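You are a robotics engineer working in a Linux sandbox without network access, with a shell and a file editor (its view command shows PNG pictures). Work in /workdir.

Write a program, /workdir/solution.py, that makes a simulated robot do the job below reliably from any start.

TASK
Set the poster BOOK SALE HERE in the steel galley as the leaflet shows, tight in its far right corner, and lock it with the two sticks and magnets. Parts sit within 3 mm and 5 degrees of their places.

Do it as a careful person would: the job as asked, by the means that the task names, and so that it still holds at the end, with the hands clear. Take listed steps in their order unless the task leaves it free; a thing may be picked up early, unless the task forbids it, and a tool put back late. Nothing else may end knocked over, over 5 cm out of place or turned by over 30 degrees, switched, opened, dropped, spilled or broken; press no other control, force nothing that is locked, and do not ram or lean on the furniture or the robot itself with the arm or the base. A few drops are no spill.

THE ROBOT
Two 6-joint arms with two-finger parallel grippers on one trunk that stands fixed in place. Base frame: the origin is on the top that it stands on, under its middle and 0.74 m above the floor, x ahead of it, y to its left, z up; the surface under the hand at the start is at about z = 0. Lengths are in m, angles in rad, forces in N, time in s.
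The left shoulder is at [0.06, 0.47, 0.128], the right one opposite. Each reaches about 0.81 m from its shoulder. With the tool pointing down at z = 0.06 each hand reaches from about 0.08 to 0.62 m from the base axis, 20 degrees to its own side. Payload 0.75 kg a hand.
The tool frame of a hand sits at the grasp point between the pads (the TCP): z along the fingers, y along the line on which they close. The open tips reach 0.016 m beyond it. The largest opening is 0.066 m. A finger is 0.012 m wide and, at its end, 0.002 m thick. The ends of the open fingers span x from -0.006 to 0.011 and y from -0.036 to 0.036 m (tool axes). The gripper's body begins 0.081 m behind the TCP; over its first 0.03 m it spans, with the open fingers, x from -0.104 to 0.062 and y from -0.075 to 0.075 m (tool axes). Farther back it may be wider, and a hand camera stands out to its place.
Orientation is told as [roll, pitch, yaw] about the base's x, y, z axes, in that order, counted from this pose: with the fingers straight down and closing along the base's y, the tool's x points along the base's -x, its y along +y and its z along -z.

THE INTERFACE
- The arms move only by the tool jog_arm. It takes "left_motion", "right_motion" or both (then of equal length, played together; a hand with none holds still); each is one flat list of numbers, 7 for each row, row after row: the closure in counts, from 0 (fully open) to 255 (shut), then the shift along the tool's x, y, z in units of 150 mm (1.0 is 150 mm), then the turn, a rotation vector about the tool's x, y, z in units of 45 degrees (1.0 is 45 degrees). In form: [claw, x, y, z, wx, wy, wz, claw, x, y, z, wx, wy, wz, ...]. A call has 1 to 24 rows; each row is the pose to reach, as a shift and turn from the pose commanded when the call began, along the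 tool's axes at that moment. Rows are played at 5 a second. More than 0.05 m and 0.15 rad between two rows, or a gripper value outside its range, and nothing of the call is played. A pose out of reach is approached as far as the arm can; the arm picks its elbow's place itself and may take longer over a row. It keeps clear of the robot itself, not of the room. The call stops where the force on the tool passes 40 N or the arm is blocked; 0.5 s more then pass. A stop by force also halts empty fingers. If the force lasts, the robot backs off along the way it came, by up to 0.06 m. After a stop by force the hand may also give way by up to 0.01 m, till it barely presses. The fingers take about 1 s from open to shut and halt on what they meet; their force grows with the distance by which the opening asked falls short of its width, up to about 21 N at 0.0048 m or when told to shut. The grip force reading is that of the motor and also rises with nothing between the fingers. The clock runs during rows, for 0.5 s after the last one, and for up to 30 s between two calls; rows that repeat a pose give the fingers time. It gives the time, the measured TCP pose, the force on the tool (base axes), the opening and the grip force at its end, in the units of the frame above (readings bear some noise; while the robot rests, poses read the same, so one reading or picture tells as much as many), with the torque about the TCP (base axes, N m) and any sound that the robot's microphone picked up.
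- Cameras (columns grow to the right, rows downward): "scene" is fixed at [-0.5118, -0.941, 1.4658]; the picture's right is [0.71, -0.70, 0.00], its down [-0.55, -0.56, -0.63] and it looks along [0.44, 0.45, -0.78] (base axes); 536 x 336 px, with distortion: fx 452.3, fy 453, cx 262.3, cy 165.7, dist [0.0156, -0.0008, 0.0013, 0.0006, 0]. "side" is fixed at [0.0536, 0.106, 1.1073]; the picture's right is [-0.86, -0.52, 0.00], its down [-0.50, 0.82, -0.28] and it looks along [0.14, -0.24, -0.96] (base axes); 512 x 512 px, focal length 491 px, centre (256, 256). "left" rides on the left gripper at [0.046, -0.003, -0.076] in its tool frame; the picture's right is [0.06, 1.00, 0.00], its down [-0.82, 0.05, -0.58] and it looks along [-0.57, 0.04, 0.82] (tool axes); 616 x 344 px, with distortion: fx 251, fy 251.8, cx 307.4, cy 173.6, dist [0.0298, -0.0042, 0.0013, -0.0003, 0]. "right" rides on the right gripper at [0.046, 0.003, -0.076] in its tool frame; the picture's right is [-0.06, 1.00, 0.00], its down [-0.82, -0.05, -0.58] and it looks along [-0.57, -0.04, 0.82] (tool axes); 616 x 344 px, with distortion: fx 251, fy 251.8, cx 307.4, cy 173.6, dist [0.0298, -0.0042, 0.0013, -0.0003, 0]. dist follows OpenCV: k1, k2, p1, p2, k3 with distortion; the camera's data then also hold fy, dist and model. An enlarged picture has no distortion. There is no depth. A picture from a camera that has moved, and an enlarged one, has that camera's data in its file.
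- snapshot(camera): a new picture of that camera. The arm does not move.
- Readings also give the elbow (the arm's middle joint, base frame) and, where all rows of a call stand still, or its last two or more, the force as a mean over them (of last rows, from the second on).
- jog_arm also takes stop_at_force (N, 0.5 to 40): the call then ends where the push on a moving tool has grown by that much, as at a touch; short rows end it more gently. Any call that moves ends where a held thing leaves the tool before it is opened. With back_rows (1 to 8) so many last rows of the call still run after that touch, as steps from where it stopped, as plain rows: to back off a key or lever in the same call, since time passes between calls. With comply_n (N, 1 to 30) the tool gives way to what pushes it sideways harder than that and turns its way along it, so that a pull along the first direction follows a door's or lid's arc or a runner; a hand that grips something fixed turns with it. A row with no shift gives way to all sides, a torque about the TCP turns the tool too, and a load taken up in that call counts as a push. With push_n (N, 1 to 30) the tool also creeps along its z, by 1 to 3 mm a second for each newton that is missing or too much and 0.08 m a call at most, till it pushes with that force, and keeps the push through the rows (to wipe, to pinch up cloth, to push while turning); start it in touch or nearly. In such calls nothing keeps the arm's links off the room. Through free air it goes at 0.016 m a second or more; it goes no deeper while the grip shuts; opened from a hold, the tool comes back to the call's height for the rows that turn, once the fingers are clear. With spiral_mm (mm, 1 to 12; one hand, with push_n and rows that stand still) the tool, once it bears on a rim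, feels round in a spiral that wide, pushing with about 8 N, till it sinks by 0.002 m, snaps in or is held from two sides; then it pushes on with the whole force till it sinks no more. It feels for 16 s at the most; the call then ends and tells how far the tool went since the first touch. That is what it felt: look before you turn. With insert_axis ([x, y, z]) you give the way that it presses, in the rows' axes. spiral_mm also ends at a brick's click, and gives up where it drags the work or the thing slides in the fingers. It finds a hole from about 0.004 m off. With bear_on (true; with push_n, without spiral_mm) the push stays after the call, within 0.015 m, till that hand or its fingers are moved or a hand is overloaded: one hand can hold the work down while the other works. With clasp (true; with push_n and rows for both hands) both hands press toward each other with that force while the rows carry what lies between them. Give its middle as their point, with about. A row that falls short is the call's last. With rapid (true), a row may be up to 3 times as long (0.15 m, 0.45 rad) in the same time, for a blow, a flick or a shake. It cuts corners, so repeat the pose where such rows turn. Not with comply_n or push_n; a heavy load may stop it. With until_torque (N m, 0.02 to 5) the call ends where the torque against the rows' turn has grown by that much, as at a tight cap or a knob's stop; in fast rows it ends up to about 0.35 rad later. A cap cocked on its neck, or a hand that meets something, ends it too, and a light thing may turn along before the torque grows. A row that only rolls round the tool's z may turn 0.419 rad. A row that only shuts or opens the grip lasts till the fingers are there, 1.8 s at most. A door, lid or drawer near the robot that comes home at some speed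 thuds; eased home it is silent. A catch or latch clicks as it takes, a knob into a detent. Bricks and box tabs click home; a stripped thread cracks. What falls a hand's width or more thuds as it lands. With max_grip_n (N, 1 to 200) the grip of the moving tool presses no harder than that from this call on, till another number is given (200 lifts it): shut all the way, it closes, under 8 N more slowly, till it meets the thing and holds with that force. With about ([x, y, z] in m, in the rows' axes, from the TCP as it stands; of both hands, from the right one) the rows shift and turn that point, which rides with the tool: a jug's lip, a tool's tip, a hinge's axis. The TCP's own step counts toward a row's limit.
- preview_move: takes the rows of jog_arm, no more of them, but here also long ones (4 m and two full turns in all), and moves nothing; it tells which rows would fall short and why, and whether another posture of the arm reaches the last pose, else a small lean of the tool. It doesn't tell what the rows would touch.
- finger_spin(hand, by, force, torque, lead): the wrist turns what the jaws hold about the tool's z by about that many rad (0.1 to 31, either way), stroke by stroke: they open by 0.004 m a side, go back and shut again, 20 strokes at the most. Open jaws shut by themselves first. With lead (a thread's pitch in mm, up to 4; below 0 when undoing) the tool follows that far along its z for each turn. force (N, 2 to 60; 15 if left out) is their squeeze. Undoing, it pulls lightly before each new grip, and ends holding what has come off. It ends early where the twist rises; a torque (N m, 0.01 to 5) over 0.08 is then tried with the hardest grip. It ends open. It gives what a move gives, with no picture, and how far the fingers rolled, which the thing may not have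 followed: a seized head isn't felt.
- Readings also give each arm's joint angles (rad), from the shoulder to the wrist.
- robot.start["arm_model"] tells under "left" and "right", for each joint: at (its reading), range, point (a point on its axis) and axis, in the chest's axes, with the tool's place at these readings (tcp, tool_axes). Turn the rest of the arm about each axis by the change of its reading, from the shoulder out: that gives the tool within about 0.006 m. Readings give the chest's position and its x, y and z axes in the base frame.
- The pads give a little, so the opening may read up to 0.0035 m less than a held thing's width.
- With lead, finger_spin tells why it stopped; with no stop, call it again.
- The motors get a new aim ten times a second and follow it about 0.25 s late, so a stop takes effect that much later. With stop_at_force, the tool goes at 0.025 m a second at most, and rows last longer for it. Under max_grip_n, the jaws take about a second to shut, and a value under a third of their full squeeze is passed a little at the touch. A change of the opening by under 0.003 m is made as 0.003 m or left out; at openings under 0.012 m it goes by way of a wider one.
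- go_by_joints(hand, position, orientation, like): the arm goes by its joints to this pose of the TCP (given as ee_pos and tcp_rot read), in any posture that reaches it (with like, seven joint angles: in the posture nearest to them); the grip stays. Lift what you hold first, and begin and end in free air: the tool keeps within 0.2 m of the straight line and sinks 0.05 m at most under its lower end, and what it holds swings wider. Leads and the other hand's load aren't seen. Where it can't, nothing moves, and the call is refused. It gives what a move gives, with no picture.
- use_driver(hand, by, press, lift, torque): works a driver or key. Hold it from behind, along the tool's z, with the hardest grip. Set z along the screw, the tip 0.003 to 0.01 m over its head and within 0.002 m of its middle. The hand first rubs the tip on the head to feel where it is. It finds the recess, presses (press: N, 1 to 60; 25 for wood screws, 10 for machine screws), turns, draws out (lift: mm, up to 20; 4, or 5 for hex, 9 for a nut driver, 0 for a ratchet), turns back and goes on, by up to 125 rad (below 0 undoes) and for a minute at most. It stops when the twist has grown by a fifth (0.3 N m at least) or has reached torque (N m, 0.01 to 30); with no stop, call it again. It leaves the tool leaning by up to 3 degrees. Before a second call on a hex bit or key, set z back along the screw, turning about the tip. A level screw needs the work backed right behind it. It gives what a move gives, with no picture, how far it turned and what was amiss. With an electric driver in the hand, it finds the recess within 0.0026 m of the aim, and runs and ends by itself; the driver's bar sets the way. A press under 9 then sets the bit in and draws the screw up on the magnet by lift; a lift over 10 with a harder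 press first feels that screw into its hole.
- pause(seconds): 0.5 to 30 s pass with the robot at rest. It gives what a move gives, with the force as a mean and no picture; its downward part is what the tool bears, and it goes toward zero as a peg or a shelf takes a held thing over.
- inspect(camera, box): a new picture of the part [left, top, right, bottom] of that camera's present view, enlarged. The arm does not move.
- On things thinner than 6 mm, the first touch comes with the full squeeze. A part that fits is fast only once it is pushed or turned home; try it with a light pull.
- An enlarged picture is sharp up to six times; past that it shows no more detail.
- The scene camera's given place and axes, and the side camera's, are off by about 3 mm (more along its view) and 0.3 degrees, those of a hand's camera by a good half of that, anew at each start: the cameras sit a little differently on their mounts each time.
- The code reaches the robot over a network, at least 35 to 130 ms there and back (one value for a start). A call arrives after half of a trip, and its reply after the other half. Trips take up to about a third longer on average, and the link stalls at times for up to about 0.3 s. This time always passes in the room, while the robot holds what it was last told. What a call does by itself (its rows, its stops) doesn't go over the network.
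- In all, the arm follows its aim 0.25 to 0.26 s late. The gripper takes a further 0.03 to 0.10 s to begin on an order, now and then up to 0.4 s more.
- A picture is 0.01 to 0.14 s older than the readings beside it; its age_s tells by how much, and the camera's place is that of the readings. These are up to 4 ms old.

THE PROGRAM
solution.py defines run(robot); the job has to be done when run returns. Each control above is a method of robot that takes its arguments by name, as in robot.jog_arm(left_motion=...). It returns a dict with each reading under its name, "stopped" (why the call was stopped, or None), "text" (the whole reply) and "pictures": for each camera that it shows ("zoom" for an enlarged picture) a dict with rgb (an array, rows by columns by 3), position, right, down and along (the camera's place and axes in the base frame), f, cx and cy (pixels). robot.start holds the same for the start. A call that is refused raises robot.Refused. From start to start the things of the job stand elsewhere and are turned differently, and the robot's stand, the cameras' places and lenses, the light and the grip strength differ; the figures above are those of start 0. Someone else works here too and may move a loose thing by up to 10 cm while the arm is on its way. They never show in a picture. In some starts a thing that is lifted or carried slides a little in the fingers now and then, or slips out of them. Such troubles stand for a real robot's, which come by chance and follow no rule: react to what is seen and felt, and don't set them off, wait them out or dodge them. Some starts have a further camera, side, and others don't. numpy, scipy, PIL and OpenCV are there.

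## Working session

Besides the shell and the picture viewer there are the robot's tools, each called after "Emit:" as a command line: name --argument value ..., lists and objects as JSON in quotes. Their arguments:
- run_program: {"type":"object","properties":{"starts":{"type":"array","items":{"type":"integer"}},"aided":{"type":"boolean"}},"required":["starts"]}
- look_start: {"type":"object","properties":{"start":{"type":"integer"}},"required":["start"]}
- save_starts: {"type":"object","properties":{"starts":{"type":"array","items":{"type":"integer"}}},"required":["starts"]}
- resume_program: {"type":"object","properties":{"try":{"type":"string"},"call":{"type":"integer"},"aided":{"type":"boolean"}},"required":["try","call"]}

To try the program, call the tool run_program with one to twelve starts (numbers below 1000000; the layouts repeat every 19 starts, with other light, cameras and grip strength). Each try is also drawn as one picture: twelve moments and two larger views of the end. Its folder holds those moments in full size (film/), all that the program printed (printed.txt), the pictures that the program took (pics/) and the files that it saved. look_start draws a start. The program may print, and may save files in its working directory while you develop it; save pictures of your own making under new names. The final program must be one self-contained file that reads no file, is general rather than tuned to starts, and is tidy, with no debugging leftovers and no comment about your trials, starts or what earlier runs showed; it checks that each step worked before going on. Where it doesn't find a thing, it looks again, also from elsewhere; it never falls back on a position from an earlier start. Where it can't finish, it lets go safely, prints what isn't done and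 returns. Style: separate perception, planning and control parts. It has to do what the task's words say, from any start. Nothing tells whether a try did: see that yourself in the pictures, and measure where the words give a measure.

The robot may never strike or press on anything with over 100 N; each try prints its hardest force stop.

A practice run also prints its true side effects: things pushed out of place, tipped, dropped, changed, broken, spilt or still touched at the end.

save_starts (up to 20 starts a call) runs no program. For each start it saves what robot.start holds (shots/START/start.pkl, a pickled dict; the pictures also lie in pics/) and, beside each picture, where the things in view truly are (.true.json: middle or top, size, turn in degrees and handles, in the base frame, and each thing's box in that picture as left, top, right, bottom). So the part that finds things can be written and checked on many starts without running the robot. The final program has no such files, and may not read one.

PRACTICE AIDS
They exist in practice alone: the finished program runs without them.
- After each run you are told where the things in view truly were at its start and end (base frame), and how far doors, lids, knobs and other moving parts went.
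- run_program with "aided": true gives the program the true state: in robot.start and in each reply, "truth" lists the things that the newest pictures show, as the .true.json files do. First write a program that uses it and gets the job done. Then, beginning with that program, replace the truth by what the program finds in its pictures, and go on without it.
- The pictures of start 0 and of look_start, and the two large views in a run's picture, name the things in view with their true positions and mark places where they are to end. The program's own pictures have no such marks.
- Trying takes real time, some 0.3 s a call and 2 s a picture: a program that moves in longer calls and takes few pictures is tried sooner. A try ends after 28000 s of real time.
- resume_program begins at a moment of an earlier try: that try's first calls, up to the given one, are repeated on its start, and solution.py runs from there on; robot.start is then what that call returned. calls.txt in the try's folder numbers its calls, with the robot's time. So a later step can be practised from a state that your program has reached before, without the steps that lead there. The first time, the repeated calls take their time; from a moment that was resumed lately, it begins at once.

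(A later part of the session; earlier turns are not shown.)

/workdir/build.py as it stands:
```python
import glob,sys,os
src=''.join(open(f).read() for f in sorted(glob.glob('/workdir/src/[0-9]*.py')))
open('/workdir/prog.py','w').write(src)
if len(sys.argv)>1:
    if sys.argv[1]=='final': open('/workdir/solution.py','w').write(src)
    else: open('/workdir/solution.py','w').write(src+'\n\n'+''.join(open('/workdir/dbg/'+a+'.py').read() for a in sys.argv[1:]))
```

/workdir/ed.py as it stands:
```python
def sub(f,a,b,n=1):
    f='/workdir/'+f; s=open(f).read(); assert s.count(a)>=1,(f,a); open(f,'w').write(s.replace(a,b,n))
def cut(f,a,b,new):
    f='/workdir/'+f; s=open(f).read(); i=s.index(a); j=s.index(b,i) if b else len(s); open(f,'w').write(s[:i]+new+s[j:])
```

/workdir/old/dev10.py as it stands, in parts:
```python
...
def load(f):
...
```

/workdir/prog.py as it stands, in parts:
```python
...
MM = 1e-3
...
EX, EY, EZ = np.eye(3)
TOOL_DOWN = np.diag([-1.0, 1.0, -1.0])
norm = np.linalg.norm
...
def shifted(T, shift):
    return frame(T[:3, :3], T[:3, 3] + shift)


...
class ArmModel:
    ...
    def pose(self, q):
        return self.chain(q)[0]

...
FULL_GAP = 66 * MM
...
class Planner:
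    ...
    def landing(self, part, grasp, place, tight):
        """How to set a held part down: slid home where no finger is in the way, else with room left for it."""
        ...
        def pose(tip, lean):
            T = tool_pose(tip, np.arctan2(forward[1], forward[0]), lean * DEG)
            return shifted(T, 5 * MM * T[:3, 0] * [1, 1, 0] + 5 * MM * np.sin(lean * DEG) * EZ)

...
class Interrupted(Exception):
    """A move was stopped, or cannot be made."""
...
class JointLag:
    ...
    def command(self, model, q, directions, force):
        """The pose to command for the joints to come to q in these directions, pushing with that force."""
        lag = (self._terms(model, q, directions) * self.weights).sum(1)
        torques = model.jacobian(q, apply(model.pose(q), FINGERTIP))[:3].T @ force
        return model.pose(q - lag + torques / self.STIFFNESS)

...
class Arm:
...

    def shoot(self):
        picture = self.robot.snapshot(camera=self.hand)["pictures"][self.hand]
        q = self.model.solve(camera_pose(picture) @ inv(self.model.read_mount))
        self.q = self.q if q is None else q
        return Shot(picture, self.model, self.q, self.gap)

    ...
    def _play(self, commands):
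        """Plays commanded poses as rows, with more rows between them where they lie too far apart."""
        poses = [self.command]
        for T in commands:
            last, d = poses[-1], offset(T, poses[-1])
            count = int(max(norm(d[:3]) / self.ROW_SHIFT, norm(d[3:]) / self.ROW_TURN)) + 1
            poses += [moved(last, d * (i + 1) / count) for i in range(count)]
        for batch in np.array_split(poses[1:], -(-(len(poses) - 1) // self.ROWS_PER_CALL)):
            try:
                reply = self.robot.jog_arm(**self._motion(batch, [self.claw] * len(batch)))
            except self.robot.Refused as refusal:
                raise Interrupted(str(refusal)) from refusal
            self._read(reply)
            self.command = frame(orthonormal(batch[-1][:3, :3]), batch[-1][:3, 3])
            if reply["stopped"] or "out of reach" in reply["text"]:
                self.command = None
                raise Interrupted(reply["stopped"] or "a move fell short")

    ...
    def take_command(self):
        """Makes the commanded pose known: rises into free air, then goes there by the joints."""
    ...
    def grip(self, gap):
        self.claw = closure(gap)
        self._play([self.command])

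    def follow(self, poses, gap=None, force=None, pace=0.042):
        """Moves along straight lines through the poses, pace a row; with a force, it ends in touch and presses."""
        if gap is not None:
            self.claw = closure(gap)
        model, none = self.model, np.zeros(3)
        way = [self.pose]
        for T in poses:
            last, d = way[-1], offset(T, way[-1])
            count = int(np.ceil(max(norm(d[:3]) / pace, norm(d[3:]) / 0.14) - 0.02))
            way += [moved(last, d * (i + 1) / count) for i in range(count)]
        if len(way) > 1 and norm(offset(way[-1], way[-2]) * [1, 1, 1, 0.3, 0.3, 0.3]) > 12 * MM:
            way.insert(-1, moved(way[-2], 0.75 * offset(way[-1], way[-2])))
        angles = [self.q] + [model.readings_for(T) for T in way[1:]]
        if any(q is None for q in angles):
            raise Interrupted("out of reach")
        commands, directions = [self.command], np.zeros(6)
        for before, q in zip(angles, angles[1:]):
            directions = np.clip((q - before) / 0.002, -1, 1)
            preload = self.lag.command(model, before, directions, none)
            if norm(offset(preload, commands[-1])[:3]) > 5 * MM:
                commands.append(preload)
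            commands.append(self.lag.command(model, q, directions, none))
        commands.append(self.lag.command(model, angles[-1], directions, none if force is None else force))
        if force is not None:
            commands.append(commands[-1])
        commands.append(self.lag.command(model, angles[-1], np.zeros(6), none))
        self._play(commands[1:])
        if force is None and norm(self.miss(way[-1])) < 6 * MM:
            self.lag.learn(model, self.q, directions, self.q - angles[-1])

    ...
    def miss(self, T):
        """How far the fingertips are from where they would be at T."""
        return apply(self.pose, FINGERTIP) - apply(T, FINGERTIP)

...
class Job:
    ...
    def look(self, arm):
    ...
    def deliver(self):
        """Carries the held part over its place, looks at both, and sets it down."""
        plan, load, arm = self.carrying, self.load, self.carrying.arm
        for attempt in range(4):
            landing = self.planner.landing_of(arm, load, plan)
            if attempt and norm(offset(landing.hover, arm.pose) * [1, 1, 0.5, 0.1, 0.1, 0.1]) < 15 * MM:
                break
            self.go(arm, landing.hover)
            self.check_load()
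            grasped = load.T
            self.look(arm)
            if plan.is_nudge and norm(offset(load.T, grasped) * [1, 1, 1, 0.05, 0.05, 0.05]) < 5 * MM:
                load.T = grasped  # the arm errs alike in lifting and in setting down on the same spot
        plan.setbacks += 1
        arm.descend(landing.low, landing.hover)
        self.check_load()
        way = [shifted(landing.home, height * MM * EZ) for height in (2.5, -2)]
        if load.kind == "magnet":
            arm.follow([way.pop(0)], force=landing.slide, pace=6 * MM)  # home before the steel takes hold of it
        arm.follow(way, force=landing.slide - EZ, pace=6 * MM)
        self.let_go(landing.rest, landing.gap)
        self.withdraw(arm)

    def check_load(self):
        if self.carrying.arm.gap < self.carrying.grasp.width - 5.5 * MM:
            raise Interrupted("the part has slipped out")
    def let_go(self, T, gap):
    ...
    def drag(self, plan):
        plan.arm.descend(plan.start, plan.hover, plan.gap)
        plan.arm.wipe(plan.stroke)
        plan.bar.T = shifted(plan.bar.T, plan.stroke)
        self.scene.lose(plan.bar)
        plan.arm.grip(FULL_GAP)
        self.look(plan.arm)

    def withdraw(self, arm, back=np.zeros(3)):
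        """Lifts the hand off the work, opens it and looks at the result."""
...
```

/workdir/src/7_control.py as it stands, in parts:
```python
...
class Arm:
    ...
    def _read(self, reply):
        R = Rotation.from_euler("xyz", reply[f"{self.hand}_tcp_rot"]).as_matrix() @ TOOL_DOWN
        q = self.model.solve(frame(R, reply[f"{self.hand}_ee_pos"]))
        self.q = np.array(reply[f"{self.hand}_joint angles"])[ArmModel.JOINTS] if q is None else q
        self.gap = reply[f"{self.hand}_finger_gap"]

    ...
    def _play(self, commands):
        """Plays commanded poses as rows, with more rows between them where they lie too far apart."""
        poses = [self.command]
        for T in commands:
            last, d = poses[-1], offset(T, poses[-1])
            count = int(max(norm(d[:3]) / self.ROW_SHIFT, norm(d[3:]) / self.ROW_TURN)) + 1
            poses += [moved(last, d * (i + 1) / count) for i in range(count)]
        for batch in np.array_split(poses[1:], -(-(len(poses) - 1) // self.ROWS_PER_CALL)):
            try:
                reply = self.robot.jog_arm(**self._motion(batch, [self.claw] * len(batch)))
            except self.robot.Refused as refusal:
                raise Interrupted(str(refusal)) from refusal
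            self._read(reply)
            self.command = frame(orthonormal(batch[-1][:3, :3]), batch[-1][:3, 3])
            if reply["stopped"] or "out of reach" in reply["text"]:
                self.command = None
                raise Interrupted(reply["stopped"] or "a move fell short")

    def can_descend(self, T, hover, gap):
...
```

```bash
cd /workdir; for d in runs/025_*; do echo -n "$d "; grep " look " $d/log.txt | tail -1 | sed 's/.*|//'; done; for s in 113 116 118; do echo == $s; grep -n -B14 -A12 "RECOVER 'stopped in row . (left" runs/025_start$s/log.txt | cut -c1-210; done
```

```text
runs/025_start111  side -1.2 -0.6 -0.1 s0.91; magn 0.2 -0.3 0.2 s0.84; magn 0.3 -0.1 0.4 s0.94;
runs/025_start112  side 0.1 0.2 -0.0 s0.82; magn -0.4 -0.9 0.5 s0.92; magn 1.3 0.0 -0.9 s0.80;
runs/025_start113  side 0.4 -0.5 -0.1 s0.97; magn -0.8 0.2 0.5 s0.91; magn 0.8 -0.0 -0.2 s0.86;
runs/025_start114  side -0.2 -0.3 -0.4 s0.74; magn 0.1 -0.1 0.2 s0.82; magn -0.2 -0.0 0.1 s0.76;
runs/025_start115  side 0.1 0.2 0.2 s0.86; magn -0.3 0.7 0.2 s0.88; magn 1.5 -0.1 -0.3 s0.79;
runs/025_start116  side 0.3 -0.1 -0.0 s0.96; magn -0.7 1.5 -0.1 s0.85; magn 1.9 -0.0 -0.1 s0.88;
runs/025_start117  side -0.8 -0.0 0.0 s0.77; magn -0.2 0.9 0.4 s0.88; magn 1.4 0.1 0.2 s0.94;
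runs/025_start118  side -1.1 0.1 0.2 s0.82; magn -0.5 0.1 0.8 s0.97; magn -0.5 0.0 -0.5 s0.82;
runs/025_start119  side -0.1 -0.3 -0.0 s0.97; magn -0.7 1.5 -0.8 s0.68; magn 0.6 -0.2 0.1 s0.86;
runs/025_start120  side -1.1 0.0 0.0 s0.85; magn -0.6 -0.3 0.5 s0.92; magn 2.0 0.1 -0.7 s0.72;
runs/025_start121  side 0.2 0.2 0.3 s0.81; magn -0.7 0.5 0.6 s0.84; magn 1.4 0.5 -0.2 s0.76;
runs/025_start122  side -0.1 0.1 -0.1 s0.71; magn -0.5 -0.2 0.1 s0.72; magn -0.8 0.1 0.2 s0.80;
== 113
647-[602 p136 t1081]    follow l [19.2 63.9 -9. ] to [366.6  22.5  80.1] miss [-0.4  0.4  6.6] rot 0.4  gap 66.0
648-[603 p137 t1081]   look l fix [ 1.   1.5 -0.4] 0.3 cpu 0.7  | side -0.0 -0.3 -0.2 s0.74; magn -0.3 -0.3 0.0 s0.85; magn -3.6 0.1 0.3 s0.79;
649-[603 p137 t1081] plan the side magnet FETCH left cost 3.5 magnet(367 23 28 y-179 t0 s0.79 b0.0) w 8 gap 15 lean -7 cpu 0.2
650-[604 p137 t1083]    follow l [  1.3  -0.7 -30.1] to [366.8  22.6  56. ] miss [0.8 0.1 0.1] rot 0.2  gap 15.0
651-[605 p137 t1085]    follow l [ -0.8  -0.1 -24.1] to [366.8  22.6  32. ] miss [-0.5  1.   0.2] rot 0.1  gap 15.0
652-[606 p137 t1086]    grip 0 -> 7.2
653-[607 p137 t1089]    follow l [ 0.  0. 16.] to [366.3  23.2  48.3] miss [-0.5  0.6 -4.9] rot 0.5  gap 7.2
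654-[608 p137 t1091]    follow l [ 1.  -1.1 36.6] to [366.8  22.6  80. ] miss [ 0.2  0.  -2.1] rot 0.3  gap 7.2
655-[609 p137 t1092]    follow l [2.8 7.  0.8] to [369.8  29.5  78.8] miss [-0.4 -0.9 -0.8] rot 0.3  gap 7.2
656-[610 p138 t1092]   look l fix [ 0.9  1.4 -0.4] 0.2 cpu 0.4 load [ 0.8 -0.   1.3] [-0.   2.1  0.2] s0.78 | foot 0.2 -0.0 -0.2 s0.93; side -0.0 -0.3 -0.2 s0.74; magn -0.3 -0.3 0.0 s0.85;
657-[611 p138 t1094]    follow l [  2.    1.9 -19.4] to [369.8  29.5  58.8] miss [-0.6  1.1 -0.1] rot 0.1  gap 7.2
658-[612 p138 t1096]    follow l [  0.6  -1.1 -19.9] to [369.8  29.5  38.8] miss [-1.2  0.9 -2.4] rot 0.3  gap 7.2
659-[613 p138 t1097]    follow l [ 1.1 -0.8  2.4] to [369.8  29.5  38.8] miss [-0.3 -0.2 -1.3] rot 0.2  gap 7.2
660-[614 p138 t1099]    follow l [ 0.4 -8.8 -0.2] to [369.9  20.5  37.3] miss [-1.3  2.8 -0.6] rot 0.8 F gap 7.2
661:[615 p138 t1100] RECOVER 'stopped in row 4 (left hand): the force on the tool passed its limit at 40 N (the readings are from after the stop); the commanded pose is now the measured one'
662-[618 p138 t1103]    follow l [ 0.   0.  29.1] to [366.6  31.   80.1] miss [ 0.8 -0.1 -0. ] rot 0.1  gap 7.2
663-[619 p138 t1105]    follow l [ 2.2 -0.6 -1.4] to [369.8  29.5  78.8] miss [ 1.3 -1.1  1.6] rot 0.2  gap 7.2
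664-[620 p139 t1105]   look l fix [1.5 2.  0.3] 0.2 cpu 0.3 load [ 0.4 -0.   0.5] [-0.3  2.2 -0.1] s0.79 | foot 0.2 -0.0 -0.2 s0.93; side -0.0 0.2 -0.3 s0.69; magn -0.3 -0.3 0.0 s0.85;
665-[621 p139 t1107]    follow l [ -0.3   1.6 -22.3] to [369.8  29.5  58.8] miss [ 1.   0.2 -1.9] rot 0.5  gap 7.2
666-[622 p139 t1108]    follow l [ -1.   -0.1 -18.2] to [369.8  29.5  38.8] miss [ 0.5 -0.2  0.2] rot 0.2  gap 7.2
667-[623 p139 t1110]    follow l [-0.5 -8.8 -1.7] to [369.9  20.5  37.3] miss [4.  2.7 0.4] rot 0.8 F gap 7.2
668-[624 p139 t1112]    follow l [-4.1 -2.5 -4.9] to [369.9  20.5  32.8] miss [4.3 2.5 1.2] rot 0.4 F gap 7.2
669-[625 p139 t1113]    grip 15 -> 15.3
670-[626 p139 t1115]    follow l [ 0.  0. 48.] to [373.5  21.3  81.1] miss [ 1.1 -1.2  1.2] rot 0.1  gap 15.0
671-[627 p139 t1116]    grip 66 -> 65.4
672-[628 p140 t1116]   look l fix [ 1.7  1.8 -0.1] 0.2 cpu 0.4  | side 0.3 -0.4 -0.4 s0.76; magn -1.1 -1.0 0.1 s0.85; magn 2.9 0.7 -0.3 s0.80;
673-[628 p140 t1116] plan the strip after SALE LOOK left cost 0.7
--
824-[763 p171 t1408] plan the side magnet LOOK right cost 1.7
825-[765 p171 t1417]    follow r [-19.  49.  -2.] to [370.3   2.5  85. ] miss [ 0.6 -0.7  3.4] rot 0.2  gap 66.0
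826-[766 p172 t1417]   look r fix [-1.6  2.7  0.2] 0.2 cpu 0.4  | side 0.2 -0.0 0.1 s0.85; magn -1.3 0.6 0.6 s0.93; magn 0.9 -0.2 0.1 s0.87;
827-[766 p172 t1417] plan letter 1 (B) of BOOK LOOK right cost 2.1
828-[766 p172 t1417] plan letter 1 (B) of BOOK LOOK right cost 2.1
829-[768 p172 t1424]    follow r [  33.7 -112.4   -3.1] to [ 404.6 -130.    85. ] miss [-0.3  1.1  2.1] rot 0.2  gap 66.0
830-[769 p173 t1424]   look r fix [-0.1  0.7  0.9] 0.2 cpu 0.5  | side 0.4 -0.5 -0.1 s0.97; magn -1.3 0.6 0.6 s0.93; magn 1.0 0.1 -0.4 s0.94;
831-[769 p173 t1424] plan the strip after SALE LOOK right cost 2.5
832-[770 p173 t1429]    follow r [-33.6  32.8  -1.7] to [359.9 -88.   85. ] miss [ 0.7 -0.3 -6.6] rot 0.6  gap 66.0
833-[771 p174 t1429]   look r fix [-2.1  0.8  0.6] 0.3 cpu 0.4  | side 0.4 -0.5 -0.1 s0.97; magn -1.3 0.6 0.6 s0.93; magn 0.8 -0.0 -0.2 s0.86;
834-[771 p174 t1429] plan the foot stick LOOK right cost 2.4
835-[773 p174 t1436]    follow r [-108.5   18.4    6.8] to [268.9 -70.   85. ] miss [-0.4  0.1  0.9] rot 0.1  gap 66.0
836-[774 p175 t1436]   look r fix [ 0.1  0.9 -1.9] 0.3 cpu 0.2  | side 0.4 -0.5 -0.1 s0.97; magn -0.8 0.2 0.5 s0.91; magn 0.8 -0.0 -0.2 s0.86;
837-[774 p175 t1436] plan None None
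838:[774 p175 t1436] RECOVER 'stopped in row 4 (left hand): the force on the tool passed its limit at 40 N (the readings are from after the stop); the commanded pose is now the measured one'
839-[776 p175 t1443]    follow r [   5.7 -397.3  104.4] to [ 260.2 -470.   188.1] miss [-1.3 -0.2 -0.4] rot 0.4  gap 66.0
== 116
581-[537 p126 t988]    follow r [ -23.4 -486.1  105.6] to [ 260.2 -470.   188. ] miss [-1.1  0.  -0.6] rot 0.2  gap 66.0
582-[538 p126 t991]    follow l [ 183.8  -64.7 -113. ] to [444.7 405.7  76. ] miss [ 1.  -0.2  0.4] rot 0.2  gap 66.0
583-[539 p127 t991]   look l fix [-0.2 -1.  -0.2] 0.1 cpu 0.1  | E -0.2 -0.1 0.1 s0.97; foot -0.2 -0.0 0.0 s0.93; side -0.1 -0.2 -0.1 s0.78;
584-[539 p127 t991] plan the foot magnet FETCH left cost 0.0 magnet(444 406 24 y2 t0 s0.89 b0.0) w 8 gap 32 lean -0 cpu 0.1
585-[540 p127 t993]    follow l [ -1.1   1.8 -23.9] to [444.3 406.3  52. ] miss [ 0.5  0.1 -1.2] rot 0.1  gap 32.0
586-[541 p127 t994]    follow l [ -0.5  -0.1 -22.8] to [444.3 406.3  28. ] miss [-0.   0.2 -1. ] rot 0.2  gap 32.0
587-[542 p127 t996]    grip 0 -> 7.1
588-[543 p127 t997]    follow l [ 0.  -0.4 48.9] to [444.3 406.3  76. ] miss [-0.2 -0.1 -1.4] rot 0.2  gap 7.1
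589-[544 p127 t1001]    follow l [-190.2 -374.4    2.8] to [257.5  29.5  77.6] miss [-0.1  1.5 -0.1] rot 0.1  gap 7.1
590-[545 p128 t1001]   look l fix [ 0.1  0.2 -0.9] 0.3 cpu 0.3 load [ 0.3  0.1 -1.1] [ 0.   0.  -0.4] s0.70 | E -0.2 -0.1 0.1 s0.97; foot 0.1 -0.0 -0.3 s0.59; side -0.1 -0.2 -0.1 s0.78;
591-[546 p128 t1003]    follow l [  1.1  -1.1 -19.8] to [257.6  29.8  56.6] miss [-0.8  0.8 -0.7] rot 0.2  gap 7.1
592-[547 p128 t1005]    follow l [  0.8  -0.7 -19.3] to [257.6  29.8  36.6] miss [-1.   1.1 -1. ] rot 0.2  gap 7.1
593-[548 p128 t1006]    follow l [ 1. -1.  1.] to [257.6  29.8  36.6] miss [-1.1  0.9 -0.3] rot 0.2  gap 7.1
594-[549 p128 t1008]    follow l [10.1 -0.7 -1.2] to [266.6  29.9  35.1] miss [-1.5  0.3 -0.2] rot 0.2 F gap 7.1
595:[550 p128 t1009] RECOVER 'stopped in row 5 (left hand): the force on the tool passed its limit at 40 N (the readings are from after the stop); the commanded pose is now the measured one'
596-[553 p128 t1012]    follow l [ 0.   0.  20.4] to [263.   34.1  72.4] miss [ 0.4 -1.3  0.6] rot 0.1  gap 7.1
597-[554 p128 t1014]    follow l [-6.  -2.5  3.5] to [257.6  29.8  76.6] miss [-0.2 -0.4 -0. ] rot 0.2  gap 7.1
598-[555 p129 t1014]   look l fix [ 1.4 -2.5 -0.9] 0.2 cpu 0.4 load [ 2.4  0.  -1.7] [0.5 0.5 0.2] s0.73 | E -0.2 -0.1 0.1 s0.97; foot 0.3 -0.0 -0.6 s0.64; side -0.1 -0.2 -0.1 s0.78;
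599-[556 p129 t1016]    follow l [ -0.4   5.1 -21.5] to [257.6  32.2  54.9] miss [-1.1  0.   0.5] rot 0.2  gap 7.1
600-[557 p129 t1018]    follow l [  1.1   0.  -20.5] to [257.6  32.2  34.9] miss [-0.7 -0.5  0. ] rot 0.3  gap 7.1
601-[558 p129 t1020]    follow l [ 9.7  0.7 -1.6] to [266.6  32.4  33.4] miss [-1.1 -1.6  0.5] rot 0.1 F gap 7.1
602-[559 p129 t1021]    follow l [ 1.1  1.6 -5. ] to [266.6  32.4  28.9] miss [-1.5  0.  -1.3] rot 0.1 F gap 7.1
603-[560 p129 t1022]    grip 15 -> 15.1
604-[561 p129 t1024]    follow l [ 0.  0. 48.] to [265.3  32.4  75.9] miss [-0.1  0.2  0.9] rot 0.1  gap 15.1
605-[562 p129 t1025]    grip 66 -> 66.0
606-[563 p130 t1025]   look l fix [ 0.8 -1.8 -1. ] 0.3 cpu 0.4  | foot 0.2 0.5 -0.2 s0.86; side -0.1 -0.2 -0.1 s0.78; magn -0.3 1.0 -0.1 s0.86;
607-[563 p130 t1025] plan letter 1 (B) of BOOK LOOK left cost 0.7
--
732-[669 p156 t1260]   look l fix [ 0.7 -2.3 -1. ] 0.1 cpu 0.5  | side 0.4 -0.1 -0.2 s0.97; magn 0.0 0.9 -1.8 s0.82; magn 1.8 0.4 0.1 s0.82;
733-[669 p156 t1260] plan letter 3 (R) of HERE LOOK right cost 1.3
734-[670 p156 t1265]    follow l [-154.1  453.2  103.8] to [259.8 470.  188. ] miss [0.3 0.5 0.3] rot 0.3  gap 65.8
735-[672 p156 t1272]    follow r [  24.6  516.7 -104.9] to [296.3  46.3  85. ] miss [-0.6 -1.2 -0.8] rot 0.4  gap 66.0
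736-[673 p157 t1272]   look r fix [ 1.  -0.5 -0.2] 0.2 cpu 0.4  | side 0.4 -0.2 -0.3 s0.63; magn -0.4 1.3 -0.6 s0.91; magn 1.9 0.2 0.2 s0.74;
737-[673 p157 t1272] plan letter 1 (B) of BOOK LOOK right cost 2.2
738-[673 p157 t1272] plan letter 1 (B) of BOOK LOOK right cost 2.2
739-[674 p157 t1274]    follow r [103.2 -56.    1.7] to [397.1 -12.2  85. ] miss [-0.8 -0.8 -0. ] rot 0.3  gap 66.0
740-[675 p158 t1274]   look r fix [ 0.8  0.6 -0.2] 0.2 cpu 0.6  | side 0.4 -0.1 -0.3 s0.99; magn -0.7 1.5 -0.1 s0.85; magn 1.9 0.2 0.2 s0.74;
741-[675 p158 t1274] plan letter 4 (E) of SALE LOOK left cost 1.7
742-[677 p158 t1282]    follow r [-122.8 -455.8  105.8] to [ 260.2 -470.   188. ] miss [ 0.3 -0.1 -0.2] rot 0.3  gap 66.0
743-[678 p158 t1286]    follow l [ 125.  -374.4 -105.4] to [379.7  96.1  85. ] miss [ 0.2  2.  -0. ] rot 0.3  gap 65.8
744-[679 p159 t1286]   look l fix [-0.3 -1.5 -0.8] 0.1 cpu 0.5  | side 0.3 -0.1 -0.0 s0.96; magn -0.7 1.5 -0.1 s0.85; magn 1.9 -0.0 -0.1 s0.88;
745-[679 p159 t1286] plan None None
746:[679 p159 t1286] RECOVER 'stopped in row 5 (left hand): the force on the tool passed its limit at 40 N (the readings are from after the stop); the commanded pose is now the measured one'
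747-[680 p159 t1290]    follow l [-125.3  371.9  105.1] to [259.8 470.  188. ] miss [0.6 0.8 0.2] rot 0.3  gap 65.8
== 118
682-[623 p146 t1168]    follow r [ -78.8 -378.1  106.4] to [ 260.2 -469.9  187.9] miss [0.4 0.3 0.4] rot 0.2  gap 66.0
683-[625 p146 t1175]    follow l [ 103.3 -441.5 -109.1] to [371.8  28.1  80. ] miss [-0.3 -0.4  1. ] rot 0.1  gap 66.0
684-[626 p147 t1175]   look l fix [ 0.2 -0.8 -0.7] 0.4 cpu 0.4  | side 0.3 -0.0 -0.0 s0.80; magn -0.5 0.1 0.1 s0.79; magn 2.4 0.1 0.1 s0.80;
685-[626 p147 t1175] plan the side magnet FETCH left cost 3.3 magnet(372 28 28 y-179 t0 s0.80 b0.0) w 8 gap 15 lean -7 cpu 0.2
686-[627 p147 t1178]    follow l [  0.6  -0.2 -24.3] to [371.9  28.   56. ] miss [-0.1 -1.2 -0.5] rot 0.2  gap 15.3
687-[628 p147 t1179]    follow l [  0.1   1.1 -23.5] to [371.9  28.   32. ] miss [-0.  -0.6  0.4] rot 0.1  gap 15.3
688-[629 p147 t1180]    grip 0 -> 7.0
689-[630 p147 t1184]    follow l [ 0.  0. 16.] to [372.   26.4  48.5] miss [-0.3  1.5 -4.4] rot 0.6  gap 7.0
690-[631 p147 t1185]    follow l [ 0.1  0.3 35.9] to [371.8  28.1  80. ] miss [ 0.  -0.6 -2.8] rot 0.2  gap 7.0
691-[632 p147 t1187]    follow l [-2.3  7.2  1.7] to [369.6  34.8  79. ] miss [ 0.8 -0.2  0.2] rot 0.2  gap 7.0
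692-[633 p148 t1187]   look l fix [ 0.4 -0.7 -0.6] 0.3 cpu 0.3 load [-0.2 -0.2  1.5] [-0.1  2.1 -0. ] s0.76 | foot 0.1 -0.3 0.2 s0.95; side 0.3 -0.1 0.1 s0.61; magn -0.5 0.1 0.1 s0.79;
693-[634 p148 t1189]    follow l [ -0.4  -1.6 -20.2] to [369.6  34.8  59. ] miss [0.1 0.5 0.3] rot 0.2  gap 7.0
694-[635 p148 t1190]    follow l [ -0.1  -0.4 -20.3] to [369.6  34.8  39. ] miss [-0.2  0.3  1.3] rot 0.2  gap 7.0
695-[636 p148 t1192]    follow l [ 0.3 -9.3 -2.9] to [369.7  25.8  37.5] miss [-1.   0.3  0.1] rot 0.6 F gap 7.0
696:[637 p148 t1194] RECOVER 'stopped in row 5 (left hand): the force on the tool passed its limit at 40 N (the readings are from after the stop); the commanded pose is now the measured one'
697-[640 p148 t1197]    follow l [ 0.   0.  27.9] to [370.6  30.3  80.1] miss [-0.9  1.1 -0.7] rot 0.1  gap 7.0
698-[641 p148 t1198]    follow l [-0.5  4.  -0.5] to [369.6  34.8  79. ] miss [-0.5 -0.8 -1.5] rot 0.2  gap 7.0
699-[642 p149 t1198]   look l fix [ 0.1 -1.  -0.2] 0.1 cpu 0.3 load [-0.1 -0.   0.7] [-0.3  2.2 -0.1] s0.78 | foot 0.1 -0.3 0.2 s0.95; side 0.3 0.6 0.0 s0.90; magn -0.5 0.1 0.1 s0.79;
700-[643 p149 t1200]    follow l [  1.2  -0.5 -19. ] to [369.6  34.8  59. ] miss [-1.2 -1.  -2.3] rot 0.2  gap 7.0
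701-[644 p149 t1202]    follow l [1.2 1.1 2.3] to [369.6  34.8  59. ] miss [ 0.3  0.2 -2. ] rot 0.2  gap 7.0
702-[645 p149 t1204]    follow l [ -0.3  -0.2 -18. ] to [369.6  34.8  39. ] miss [-0.1  0.2 -2.4] rot 0.1  gap 7.0
703-[646 p149 t1205]    follow l [ 0.  -0.2  2.4] to [369.6  34.8  39. ] miss [ 0.3  0.8 -0.4] rot 0.2  gap 7.0
704-[647 p149 t1207]    follow l [-0.2 -9.7 -1.1] to [369.7  25.8  37.5] miss [-0.6  0.2 -1.1] rot 0.2 F gap 7.0
705-[648 p149 t1208]    follow l [ 0.6 -0.1 -3.4] to [369.7  25.8  33. ] miss [-0.1  0.1 -0.3] rot 0.1 F gap 7.0
706-[649 p149 t1210]    grip 15 -> 15.0
707-[650 p149 t1211]    follow l [ 0.  0. 48.] to [370.2  25.1  82.5] miss [-0.2  0.7  0.3] rot 0.2  gap 15.0
708-[651 p149 t1213]    grip 66 -> 66.0
--
719-[660 p152 t1237]    follow r [-116.2    5.3    0.3] to [ 299.9 -108.7   85. ] miss [0.9 0.7 0.2] rot 0.1  gap 66.0
720-[661 p153 t1237]   look r fix [ 2.  -1.4 -0.3] 0.2 cpu 0.4  | side 0.4 -0.5 -0.0 s0.72; magn -0.2 0.1 0.4 s0.79; magn -0.2 0.1 0.7 s0.71;
721-[661 p153 t1237] plan letter 1 (B) of BOOK LOOK right cost 1.9
722-[661 p153 t1237] plan letter 1 (B) of BOOK LOOK right cost 1.9
723-[663 p153 t1247]    follow r [129.3 -30.9  -0.2] to [ 419.9 -127.7   85. ] miss [ 0.2 -1.3 -0.5] rot 0.2  gap 66.0
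724-[664 p154 t1247]   look r fix [ 2.   2.2 -0.3] 0.3 cpu 0.5  | side 0.4 -0.5 -0.0 s0.72; magn -0.5 0.1 1.2 s0.70; magn -0.2 0.1 0.7 s0.71;
725-[664 p154 t1247] plan letter 3 (O) of BOOK LOOK right cost 2.4
726-[666 p154 t1257]    follow r [-27.2  89.7   0.7] to [399.3 -47.7  85. ] miss [0.7 1.  3.2] rot 0.4  gap 66.0
727-[667 p155 t1257]   look r fix [ 2.  -1.2  0.7] 0.2 cpu 0.4  | side -1.1 0.5 0.3 s0.75; magn -0.5 0.1 0.8 s0.97; magn -0.2 0.1 0.7 s0.71;
728-[667 p155 t1257] plan the side magnet LOOK left cost 1.7
729-[669 p155 t1265]    follow r [-126.2 -425.6  102.2] to [ 260.2 -469.9  187.9] miss [-0.5  0.4  0.8] rot 0.4  gap 66.0
730-[670 p155 t1269]    follow l [ 106.5 -414.5 -103.9] to [369.5  47.8  85. ] miss [-0.4 -1.4  1.8] rot 0.3  gap 66.0
731-[671 p156 t1269]   look l fix [-0.9 -0.3  0.1] 0.2 cpu 0.3  | side -1.1 0.1 0.2 s0.82; magn -0.5 0.1 0.8 s0.97; magn -0.5 0.0 -0.5 s0.82;
732-[671 p156 t1269] plan None None
733:[671 p156 t1269] RECOVER 'stopped in row 5 (left hand): the force on the tool passed its limit at 40 N (the readings are from after the stop); the commanded pose is now the measured one'
734-[672 p156 t1273]    follow l [-106.5  414.   103.3] to [259.8 470.1 187.9] miss [-1.9  1.7 -0.1] rot 0.1  gap 66.0
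```

```bash
cd /workdir; cat > t36.py <<'EOF'
import pickle,sys,numpy as np
np.set_printoptions(precision=1,suppress=True,linewidth=200)
d=sys.argv[1]; a,b=int(sys.argv[2]),int(sys.argv[3]); h=sys.argv[4]
f=open(d+'/calls.pkl','rb'); pickle.load(f); n=0
while True:
    try: name,kw,c=pickle.load(f)
    except EOFError: break
    n+=1
    if a<=n<=b and isinstance(c,dict) and h+'_ee_pos' in c:
        print(n,name,np.array(c[h+'_ee_pos'])*1e3,'F',np.array(c[h+'_ft_force']),'T',c[h+'_wrist_torque'],c['text'][:150].replace('\n',' | ') if c['stopped'] else '', [l for l in c['text'].split('\n') if 'sound' in l.lower()])
        if c['stopped']: print(np.array(kw[h+'_motion']).reshape(-1,7)[:,1:4]*150)
EOF
python t36.py runs/025_start113 612 625 left; python t36.py runs/025_start116 547 560 left; python t36.py runs/025_start118 634 649 left
```

```text
612 jog_arm [360.2  22.5  54.3] F [-1.2  2.3 -2.8] T [-0.31, -0.18, -0.04]  []
613 jog_arm [361.   21.5  55.4] F [ 6.5 -9.2 -0.3] T [0.16, 0.09, -0.03]  []
614 jog_arm [360.1  15.2  54.7] F [ 1.5 -1.2  0.9] T [0.35, 0.29, 0.04]  []
615 jog_arm [362.   16.6  49.5] F [-0.3  2.9 -1. ] T [-0.13, -0.06, -0.03] t: 1100.2 | left_ee_pos: [0.362, 0.0166, 0.0495] | left_tcp_rot: [-0.01, 0.143, -3.138] | left_ft_force: [-0.3, 2.9, -1.0] | left_wrist_torque: [-0.13, -0.06, []
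[[-4.8 -5.6 14.7]
 [-4.2 -3.1 18.7]
 [-6.  -2.2 20.9]
 [-6.  -2.2 20.9]
 [-0.7 -0.   4.5]]
616 jog_arm [358.5  22.4  68. ] F [-0.3  1.5 -7.8] T [-0.23, -0.19, -0.01]  []
617 go_by_joints [358.5  22.4  69.1] F [-6.6 12.1 -5.6] T [-0.29, -0.22, -0.03]  []
618 jog_arm [359.3  22.3  98.3] F [-0.8 -0.5 -1.4] T [0.09, 0.05, 0.0]  []
619 jog_arm [362.7  20.6  98.5] F [-5.7  9.1 -4.1] T [-0.06, -0.08, -0.01]  []
621 jog_arm [361.8  21.1  74.2] F [-2.1  2.6 -3.9] T [-0.11, -0.13, -0.02]  []
622 jog_arm [361.3  20.8  56.2] F [-2.9  4.  -2.9] T [0.08, -0.03, 0.01]  []
623 jog_arm [364.8  14.3  55.1] F [ 7.9 -8.6  1.1] T [0.34, 0.22, 0.01]  []
624 jog_arm [365.   14.2  51.4] F [ 5.6 -6.6  2.3] T [0.46, 0.29, 0.0]  []
625 jog_arm [364.2  12.6  50.5] F [ 7.3 -9.   0.8] T [0.26, 0.18, 0.05]  []
547 jog_arm [253.3  23.1  51.4] F [ 2.6 -4.9 -1.1] T [0.19, 0.12, 0.04]  []
548 jog_arm [253.2  22.9  52.1] F [ 1.  -1.1 -0.7] T [0.18, 0.16, 0.0]  []
549 jog_arm [261.9  22.4  50.6] F [-0.3  0.7 -2. ] T [0.16, 0.11, -0.03]  []
550 jog_arm [260.7  23.5  43.3] F [-1.7  4.  -0.1] T [0.18, 0.14, 0.02] t: 1009.3 | left_ee_pos: [0.2607, 0.0235, 0.0433] | left_tcp_rot: [-0.047, 0.012, 1.522] | left_ft_force: [-1.7, 4.0, -0.1] | left_wrist_torque: [0.18, 0.14,  []
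[[-4.5  2.9 13.7]
 [-4.5  1.9 18.1]
 [-6.1  0.  20.3]
 [-6.1  0.  20.3]
 [-0.1  0.3  4.5]]
551 jog_arm [259.9  26.6  66.2] F [-0.5  1.  -7.2] T [-0.24, -0.07, 0.07]  []
552 go_by_joints [260.4  26.   67.6] F [ 2.4 -4.7  0. ] T [0.2, 0.13, -0.01]  []
553 jog_arm [261.   24.7  88.6] F [ 2.5 -5.7  1.4] T [0.23, 0.12, 0.0]  []
554 jog_arm [254.6  21.8  92.4] F [ 1.   0.1 -2.2] T [-0.04, 0.06, -0.03]  []
556 jog_arm [252.5  27.1  71.2] F [-3.3  7.  -3.3] T [-0.25, -0.07, 0.02]  []
557 jog_arm [252.6  26.5  50.7] F [ 2.1 -3.4 -1.1] T [0.25, 0.07, 0.03]  []
558 jog_arm [261.2  25.5  49.6] F [ 0.1 -1.4 -2. ] T [-0.25, 0.0, 0.0]  []
559 jog_arm [260.8  27.1  43.3] F [ 0.1 -4.  -3.3] T [0.08, -0.01, 0.02]  []
560 jog_arm [261.   27.1  43.5] F [-0.5 -0.8 -3.5] T [-0.13, 0.03, 0.04]  []
634 jog_arm [360.2  28.4  75.8] F [-0.5  0.9 -1.9] T [0.16, 0.02, 0.04]  []
635 jog_arm [360.1  28.4  56.8] F [-6.9  9.1 -3.9] T [-0.19, -0.19, 0.0]  []
636 jog_arm [359.2  19.3  54. ] F [-8.5 12.6 -3.8] T [-0.23, -0.11, -0.02]  []
637 jog_arm [362.4  20.8  48.5] F [-2.2  6.4 -2.1] T [-0.04, -0.07, -0.02] t: 1193.6 | left_ee_pos: [0.3624, 0.0208, 0.0485] | left_tcp_rot: [0.042, 0.087, -3.101] | left_ft_force: [-2.2, 6.4, -2.1] | left_wrist_torque: [-0.04, -0.07 []
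[[-0.6 -3.1  7. ]
 [-0.  -3.1 11.7]
 [-1.7 -2.3 13.9]
 [-1.7 -2.3 13.9]
 [-0.4 -0.2  4.5]]
638 jog_arm [361.3  22.9  67.2] F [ 0.2  0.4 -7.1] T [-0.17, -0.19, 0.02]  []
639 go_by_joints [361.3  22.8  68.7] F [ 2.6 -4.4  0.7] T [0.29, 0.12, 0.06]  []
640 jog_arm [360.3  23.8  96. ] F [-1.3  2.  -2.6] T [0.02, 0.0, -0.04]  []
641 jog_arm [359.5  27.   94.1] F [-0.7  0.7 -3. ] T [-0.25, -0.16, 0.0]  []
643 jog_arm [359.2  27.2  72.8] F [ 4.6 -7.4 -0.1] T [0.05, 0.04, 0.0]  []
644 jog_arm [360.7  28.4  73.1] F [  6.5 -10.3  -0.1] T [0.23, 0.16, 0.01]  []
645 jog_arm [360.5  28.6  52.6] F [-1.1  1.4 -3.4] T [-0.26, -0.16, 0.0]  []
646 jog_arm [360.8  29.1  54.6] F [ 2.7 -5.8 -0.9] T [0.25, 0.09, 0.01]  []
647 jog_arm [359.9  19.5  52.4] F [  7.9 -11.9   0.9] T [0.29, 0.17, 0.0]  []
648 jog_arm [360.5  19.5  48.7] F [-7.8 10.5 -4.1] T [-0.24, -0.18, -0.02]  []
649 jog_arm [361.1  18.7  50.6] F [-6.  10.  -3.6] T [-0.27, -0.21, 0.02]  []
```

```bash
cd /workdir; grep -l "force on the tool" runs/01[6-9]*/printed.txt runs/02*/printed.txt; grep -n "command\b\|\.directions" src/*.py | grep -v "lag.command"
```

```text
runs/016_start74/printed.txt
runs/018_start44/printed.txt
runs/018_start68/printed.txt
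runs/018_start74/printed.txt
runs/019_start3/printed.txt
runs/019_start6/printed.txt
runs/022_start18/printed.txt
runs/025_start113/printed.txt
runs/025_start116/printed.txt
runs/025_start118/printed.txt
src/7_control.py:16:    """How far each soft joint rests from its command: it sags, and friction holds it back. Learns as the arm moves."""
src/7_control.py:35:    def command(self, model, q, directions, force):
src/7_control.py:36:        """The pose to command for the joints to come to q in these directions, pushing with that force."""
src/7_control.py:61:        self.command, self.directions, self.claw = None, np.zeros(6), 0
src/7_control.py:80:        steps = [inv(self.command) @ T for T in commands]
src/7_control.py:86:        poses = [self.command]
src/7_control.py:97:            self.command = frame(orthonormal(batch[-1][:3, :3]), batch[-1][:3, 3])
src/7_control.py:99:                self.command = None
src/7_control.py:116:    def take_command(self):
src/7_control.py:118:        self.directions = np.zeros(6)
src/7_control.py:122:            self.command = here
src/7_control.py:129:        self.command = None
src/7_control.py:136:        self.command = target
src/7_control.py:140:        self._play([self.command])
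src/7_control.py:157:        commands, directions = [self.command], np.zeros(6)
src/7_control.py:174:        way = [shifted(self.command, share * stroke) for share in np.linspace(-1, 1, 20).clip(0)]
src/7_control.py:179:        self.take_command()
src/8_job.py:36:        if arm.command is None:
src/8_job.py:37:            arm.take_command()
src/8_job.py:379:            if arm.command is None:
src/8_job.py:380:                arm.take_command()
```

```bash
cd /workdir; python - <<'EOF'
from ed import *
f='src/7_control.py'
sub(f,'''        self.command, self.directions, self.claw = None, np.zeros(6), 0
''','''        self.claw = 0
        self._lose_command()
''')
sub(f,'''    def shoot(self):
''','''    def _lose_command(self):
        """At first and after a stop, the commanded pose is only known to be near the measured one."""
        self.command, self.knows_command = self.model.pose(self.q), False

    def shoot(self):
''')
sub(f,'''                self.command = None
                raise Interrupted(reply''','''                self._lose_command()
                raise Interrupted(reply''')
sub(f,'''        self.directions = np.zeros(6)
        here = self.model.pose(self.q)
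        rise = max(0.075 - self.pose[2, 3], 0)
        if rise > 5 * MM:
            self.command = here
            try:
                self._play([shifted(here, (rise + 10 * MM) * EZ)])
            except Interrupted:
                pass
        target = self.lag.command(self.model, self.q, self.directions, np.zeros(3))
        angles = Rotation.from_matrix(target[:3, :3] @ TOOL_DOWN).as_euler("xyz")
        self.command = None
''','''        if self.knows_command:
            return
        rise = 0.075 - self.pose[2, 3]
        if rise > 5 * MM:
            try:
                self._play([shifted(self.command, (rise + 10 * MM) * EZ)])
            except Interrupted:
                pass
        target = self.lag.command(self.model, self.q, np.zeros(6), np.zeros(3))
        angles = Rotation.from_matrix(target[:3, :3] @ TOOL_DOWN).as_euler("xyz")
''')
sub(f,'''        self.command = target
''','''        self.command, self.knows_command = target, True
''')
sub(f,'''        if force is None and norm(self.miss(way[-1])) < 6 * MM:''','''        if force is None and self.knows_command and norm(self.miss(way[-1])) < 6 * MM:''')
sub(f,'''            raise Interrupted(str(refusal)) from refusal
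        self.take_command()
''','''            raise Interrupted(str(refusal)) from refusal
        self._lose_command()
        self.take_command()
''')
f='src/8_job.py'
sub(f,'''        if arm.command is None:
            arm.take_command()
        if norm(''','''        arm.take_command()
        if norm(''')
sub(f,'''            if arm.command is None:
                arm.take_command()
''','''            if not arm.knows_command:
                arm.take_command()
''')
sub(f,'''        arm.follow(way, force=landing.slide - EZ, pace=6 * MM)
        self.let_go(''','''        try:
            arm.follow(way, force=landing.slide - EZ, pace=6 * MM)
        except Interrupted:
            if load.kind != "magnet" or norm(arm.miss(way[-1])) > 6 * MM:  # else it has snapped onto the steel
                raise
        self.let_go(''')
sub(f,'''        arm.grip(FULL_GAP)
        self.look(arm)

    def step(self):''','''        arm.take_command()
        arm.grip(FULL_GAP)
        self.look(arm)

    def step(self):''')
EOF
python build.py rec full; awk 'length>120' prog.py; diff -r src old/src_ctx12a | head -120; grep -n "command" dv.py dbg/*.py | head
```

```text
diff -r src/7_control.py old/src_ctx12a/7_control.py
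61,62c61
<         self.claw = 0
<         self._lose_command()
---
>         self.command, self.directions, self.claw = None, np.zeros(6), 0
74,77d72
<     def _lose_command(self):
<         """At first and after a stop, the commanded pose is only known to be near the measured one."""
<         self.command, self.knows_command = self.model.pose(self.q), False
< 
104c99
<                 self._lose_command()
---
>                 self.command = None
123,125c118,120
<         if self.knows_command:
<             return
<         rise = 0.075 - self.pose[2, 3]
---
>         self.directions = np.zeros(6)
>         here = self.model.pose(self.q)
>         rise = max(0.075 - self.pose[2, 3], 0)
126a122
>             self.command = here
128c124
<                 self._play([shifted(self.command, (rise + 10 * MM) * EZ)])
---
>                 self._play([shifted(here, (rise + 10 * MM) * EZ)])
131c127
<         target = self.lag.command(self.model, self.q, np.zeros(6), np.zeros(3))
---
>         target = self.lag.command(self.model, self.q, self.directions, np.zeros(3))
132a129
>         self.command = None
139c136
<         self.command, self.knows_command = target, True
---
>         self.command = target
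172c169
<         if force is None and self.knows_command and norm(self.miss(way[-1])) < 6 * MM:
---
>         if force is None and norm(self.miss(way[-1])) < 6 * MM:
182d178
<         self._lose_command()
diff -r src/8_job.py old/src_ctx12a/8_job.py
36c36,37
<         arm.take_command()
---
>         if arm.command is None:
>             arm.take_command()
268,272c269
<         try:
<             arm.follow(way, force=landing.slide - EZ, pace=6 * MM)
<         except Interrupted:
<             if load.kind != "magnet" or norm(arm.miss(way[-1])) > 6 * MM:  # else it has snapped onto the steel
<                 raise
---
>         arm.follow(way, force=landing.slide - EZ, pace=6 * MM)
312d308
<         arm.take_command()
383c379
<             if not arm.knows_command:
---
>             if arm.command is None:
dbg/preview.py:4:    for arm in job.arms: arm.take_command(); job.park(arm)
dbg/preview.py:18:        steps=[inv(arm.command)@W for W in way+[T]]
dbg/surveyonly.py:2:    for arm in s.arms: arm.take_command()
```

```bash
cd /workdir; python - <<'EOF'
from ed import *
f='src/7_control.py'
sub(f,'''        self._read(reply)
        self.command, self.knows_command = target, True
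''','''        self._read(reply)
        if reply["stopped"]:
            self._lose_command()
            raise Interrupted(reply["stopped"])
        self.command, self.knows_command = target, True
''')
EOF
python build.py rec full; python - <<'EOF'
import pickle,glob
n=0;st=0
for d in glob.glob('runs/02[45]_*'):
    f=open(d+'/calls.pkl','rb'); pickle.load(f)
    while True:
        try: name,kw,c=pickle.load(f)
        except EOFError: break
        if name=='go_by_joints':
            n+=1
            if not isinstance(c,dict) or c['stopped']: print(d,c if not isinstance(c,dict) else c['stopped'])
print(n)
EOF
```

```text
53
```

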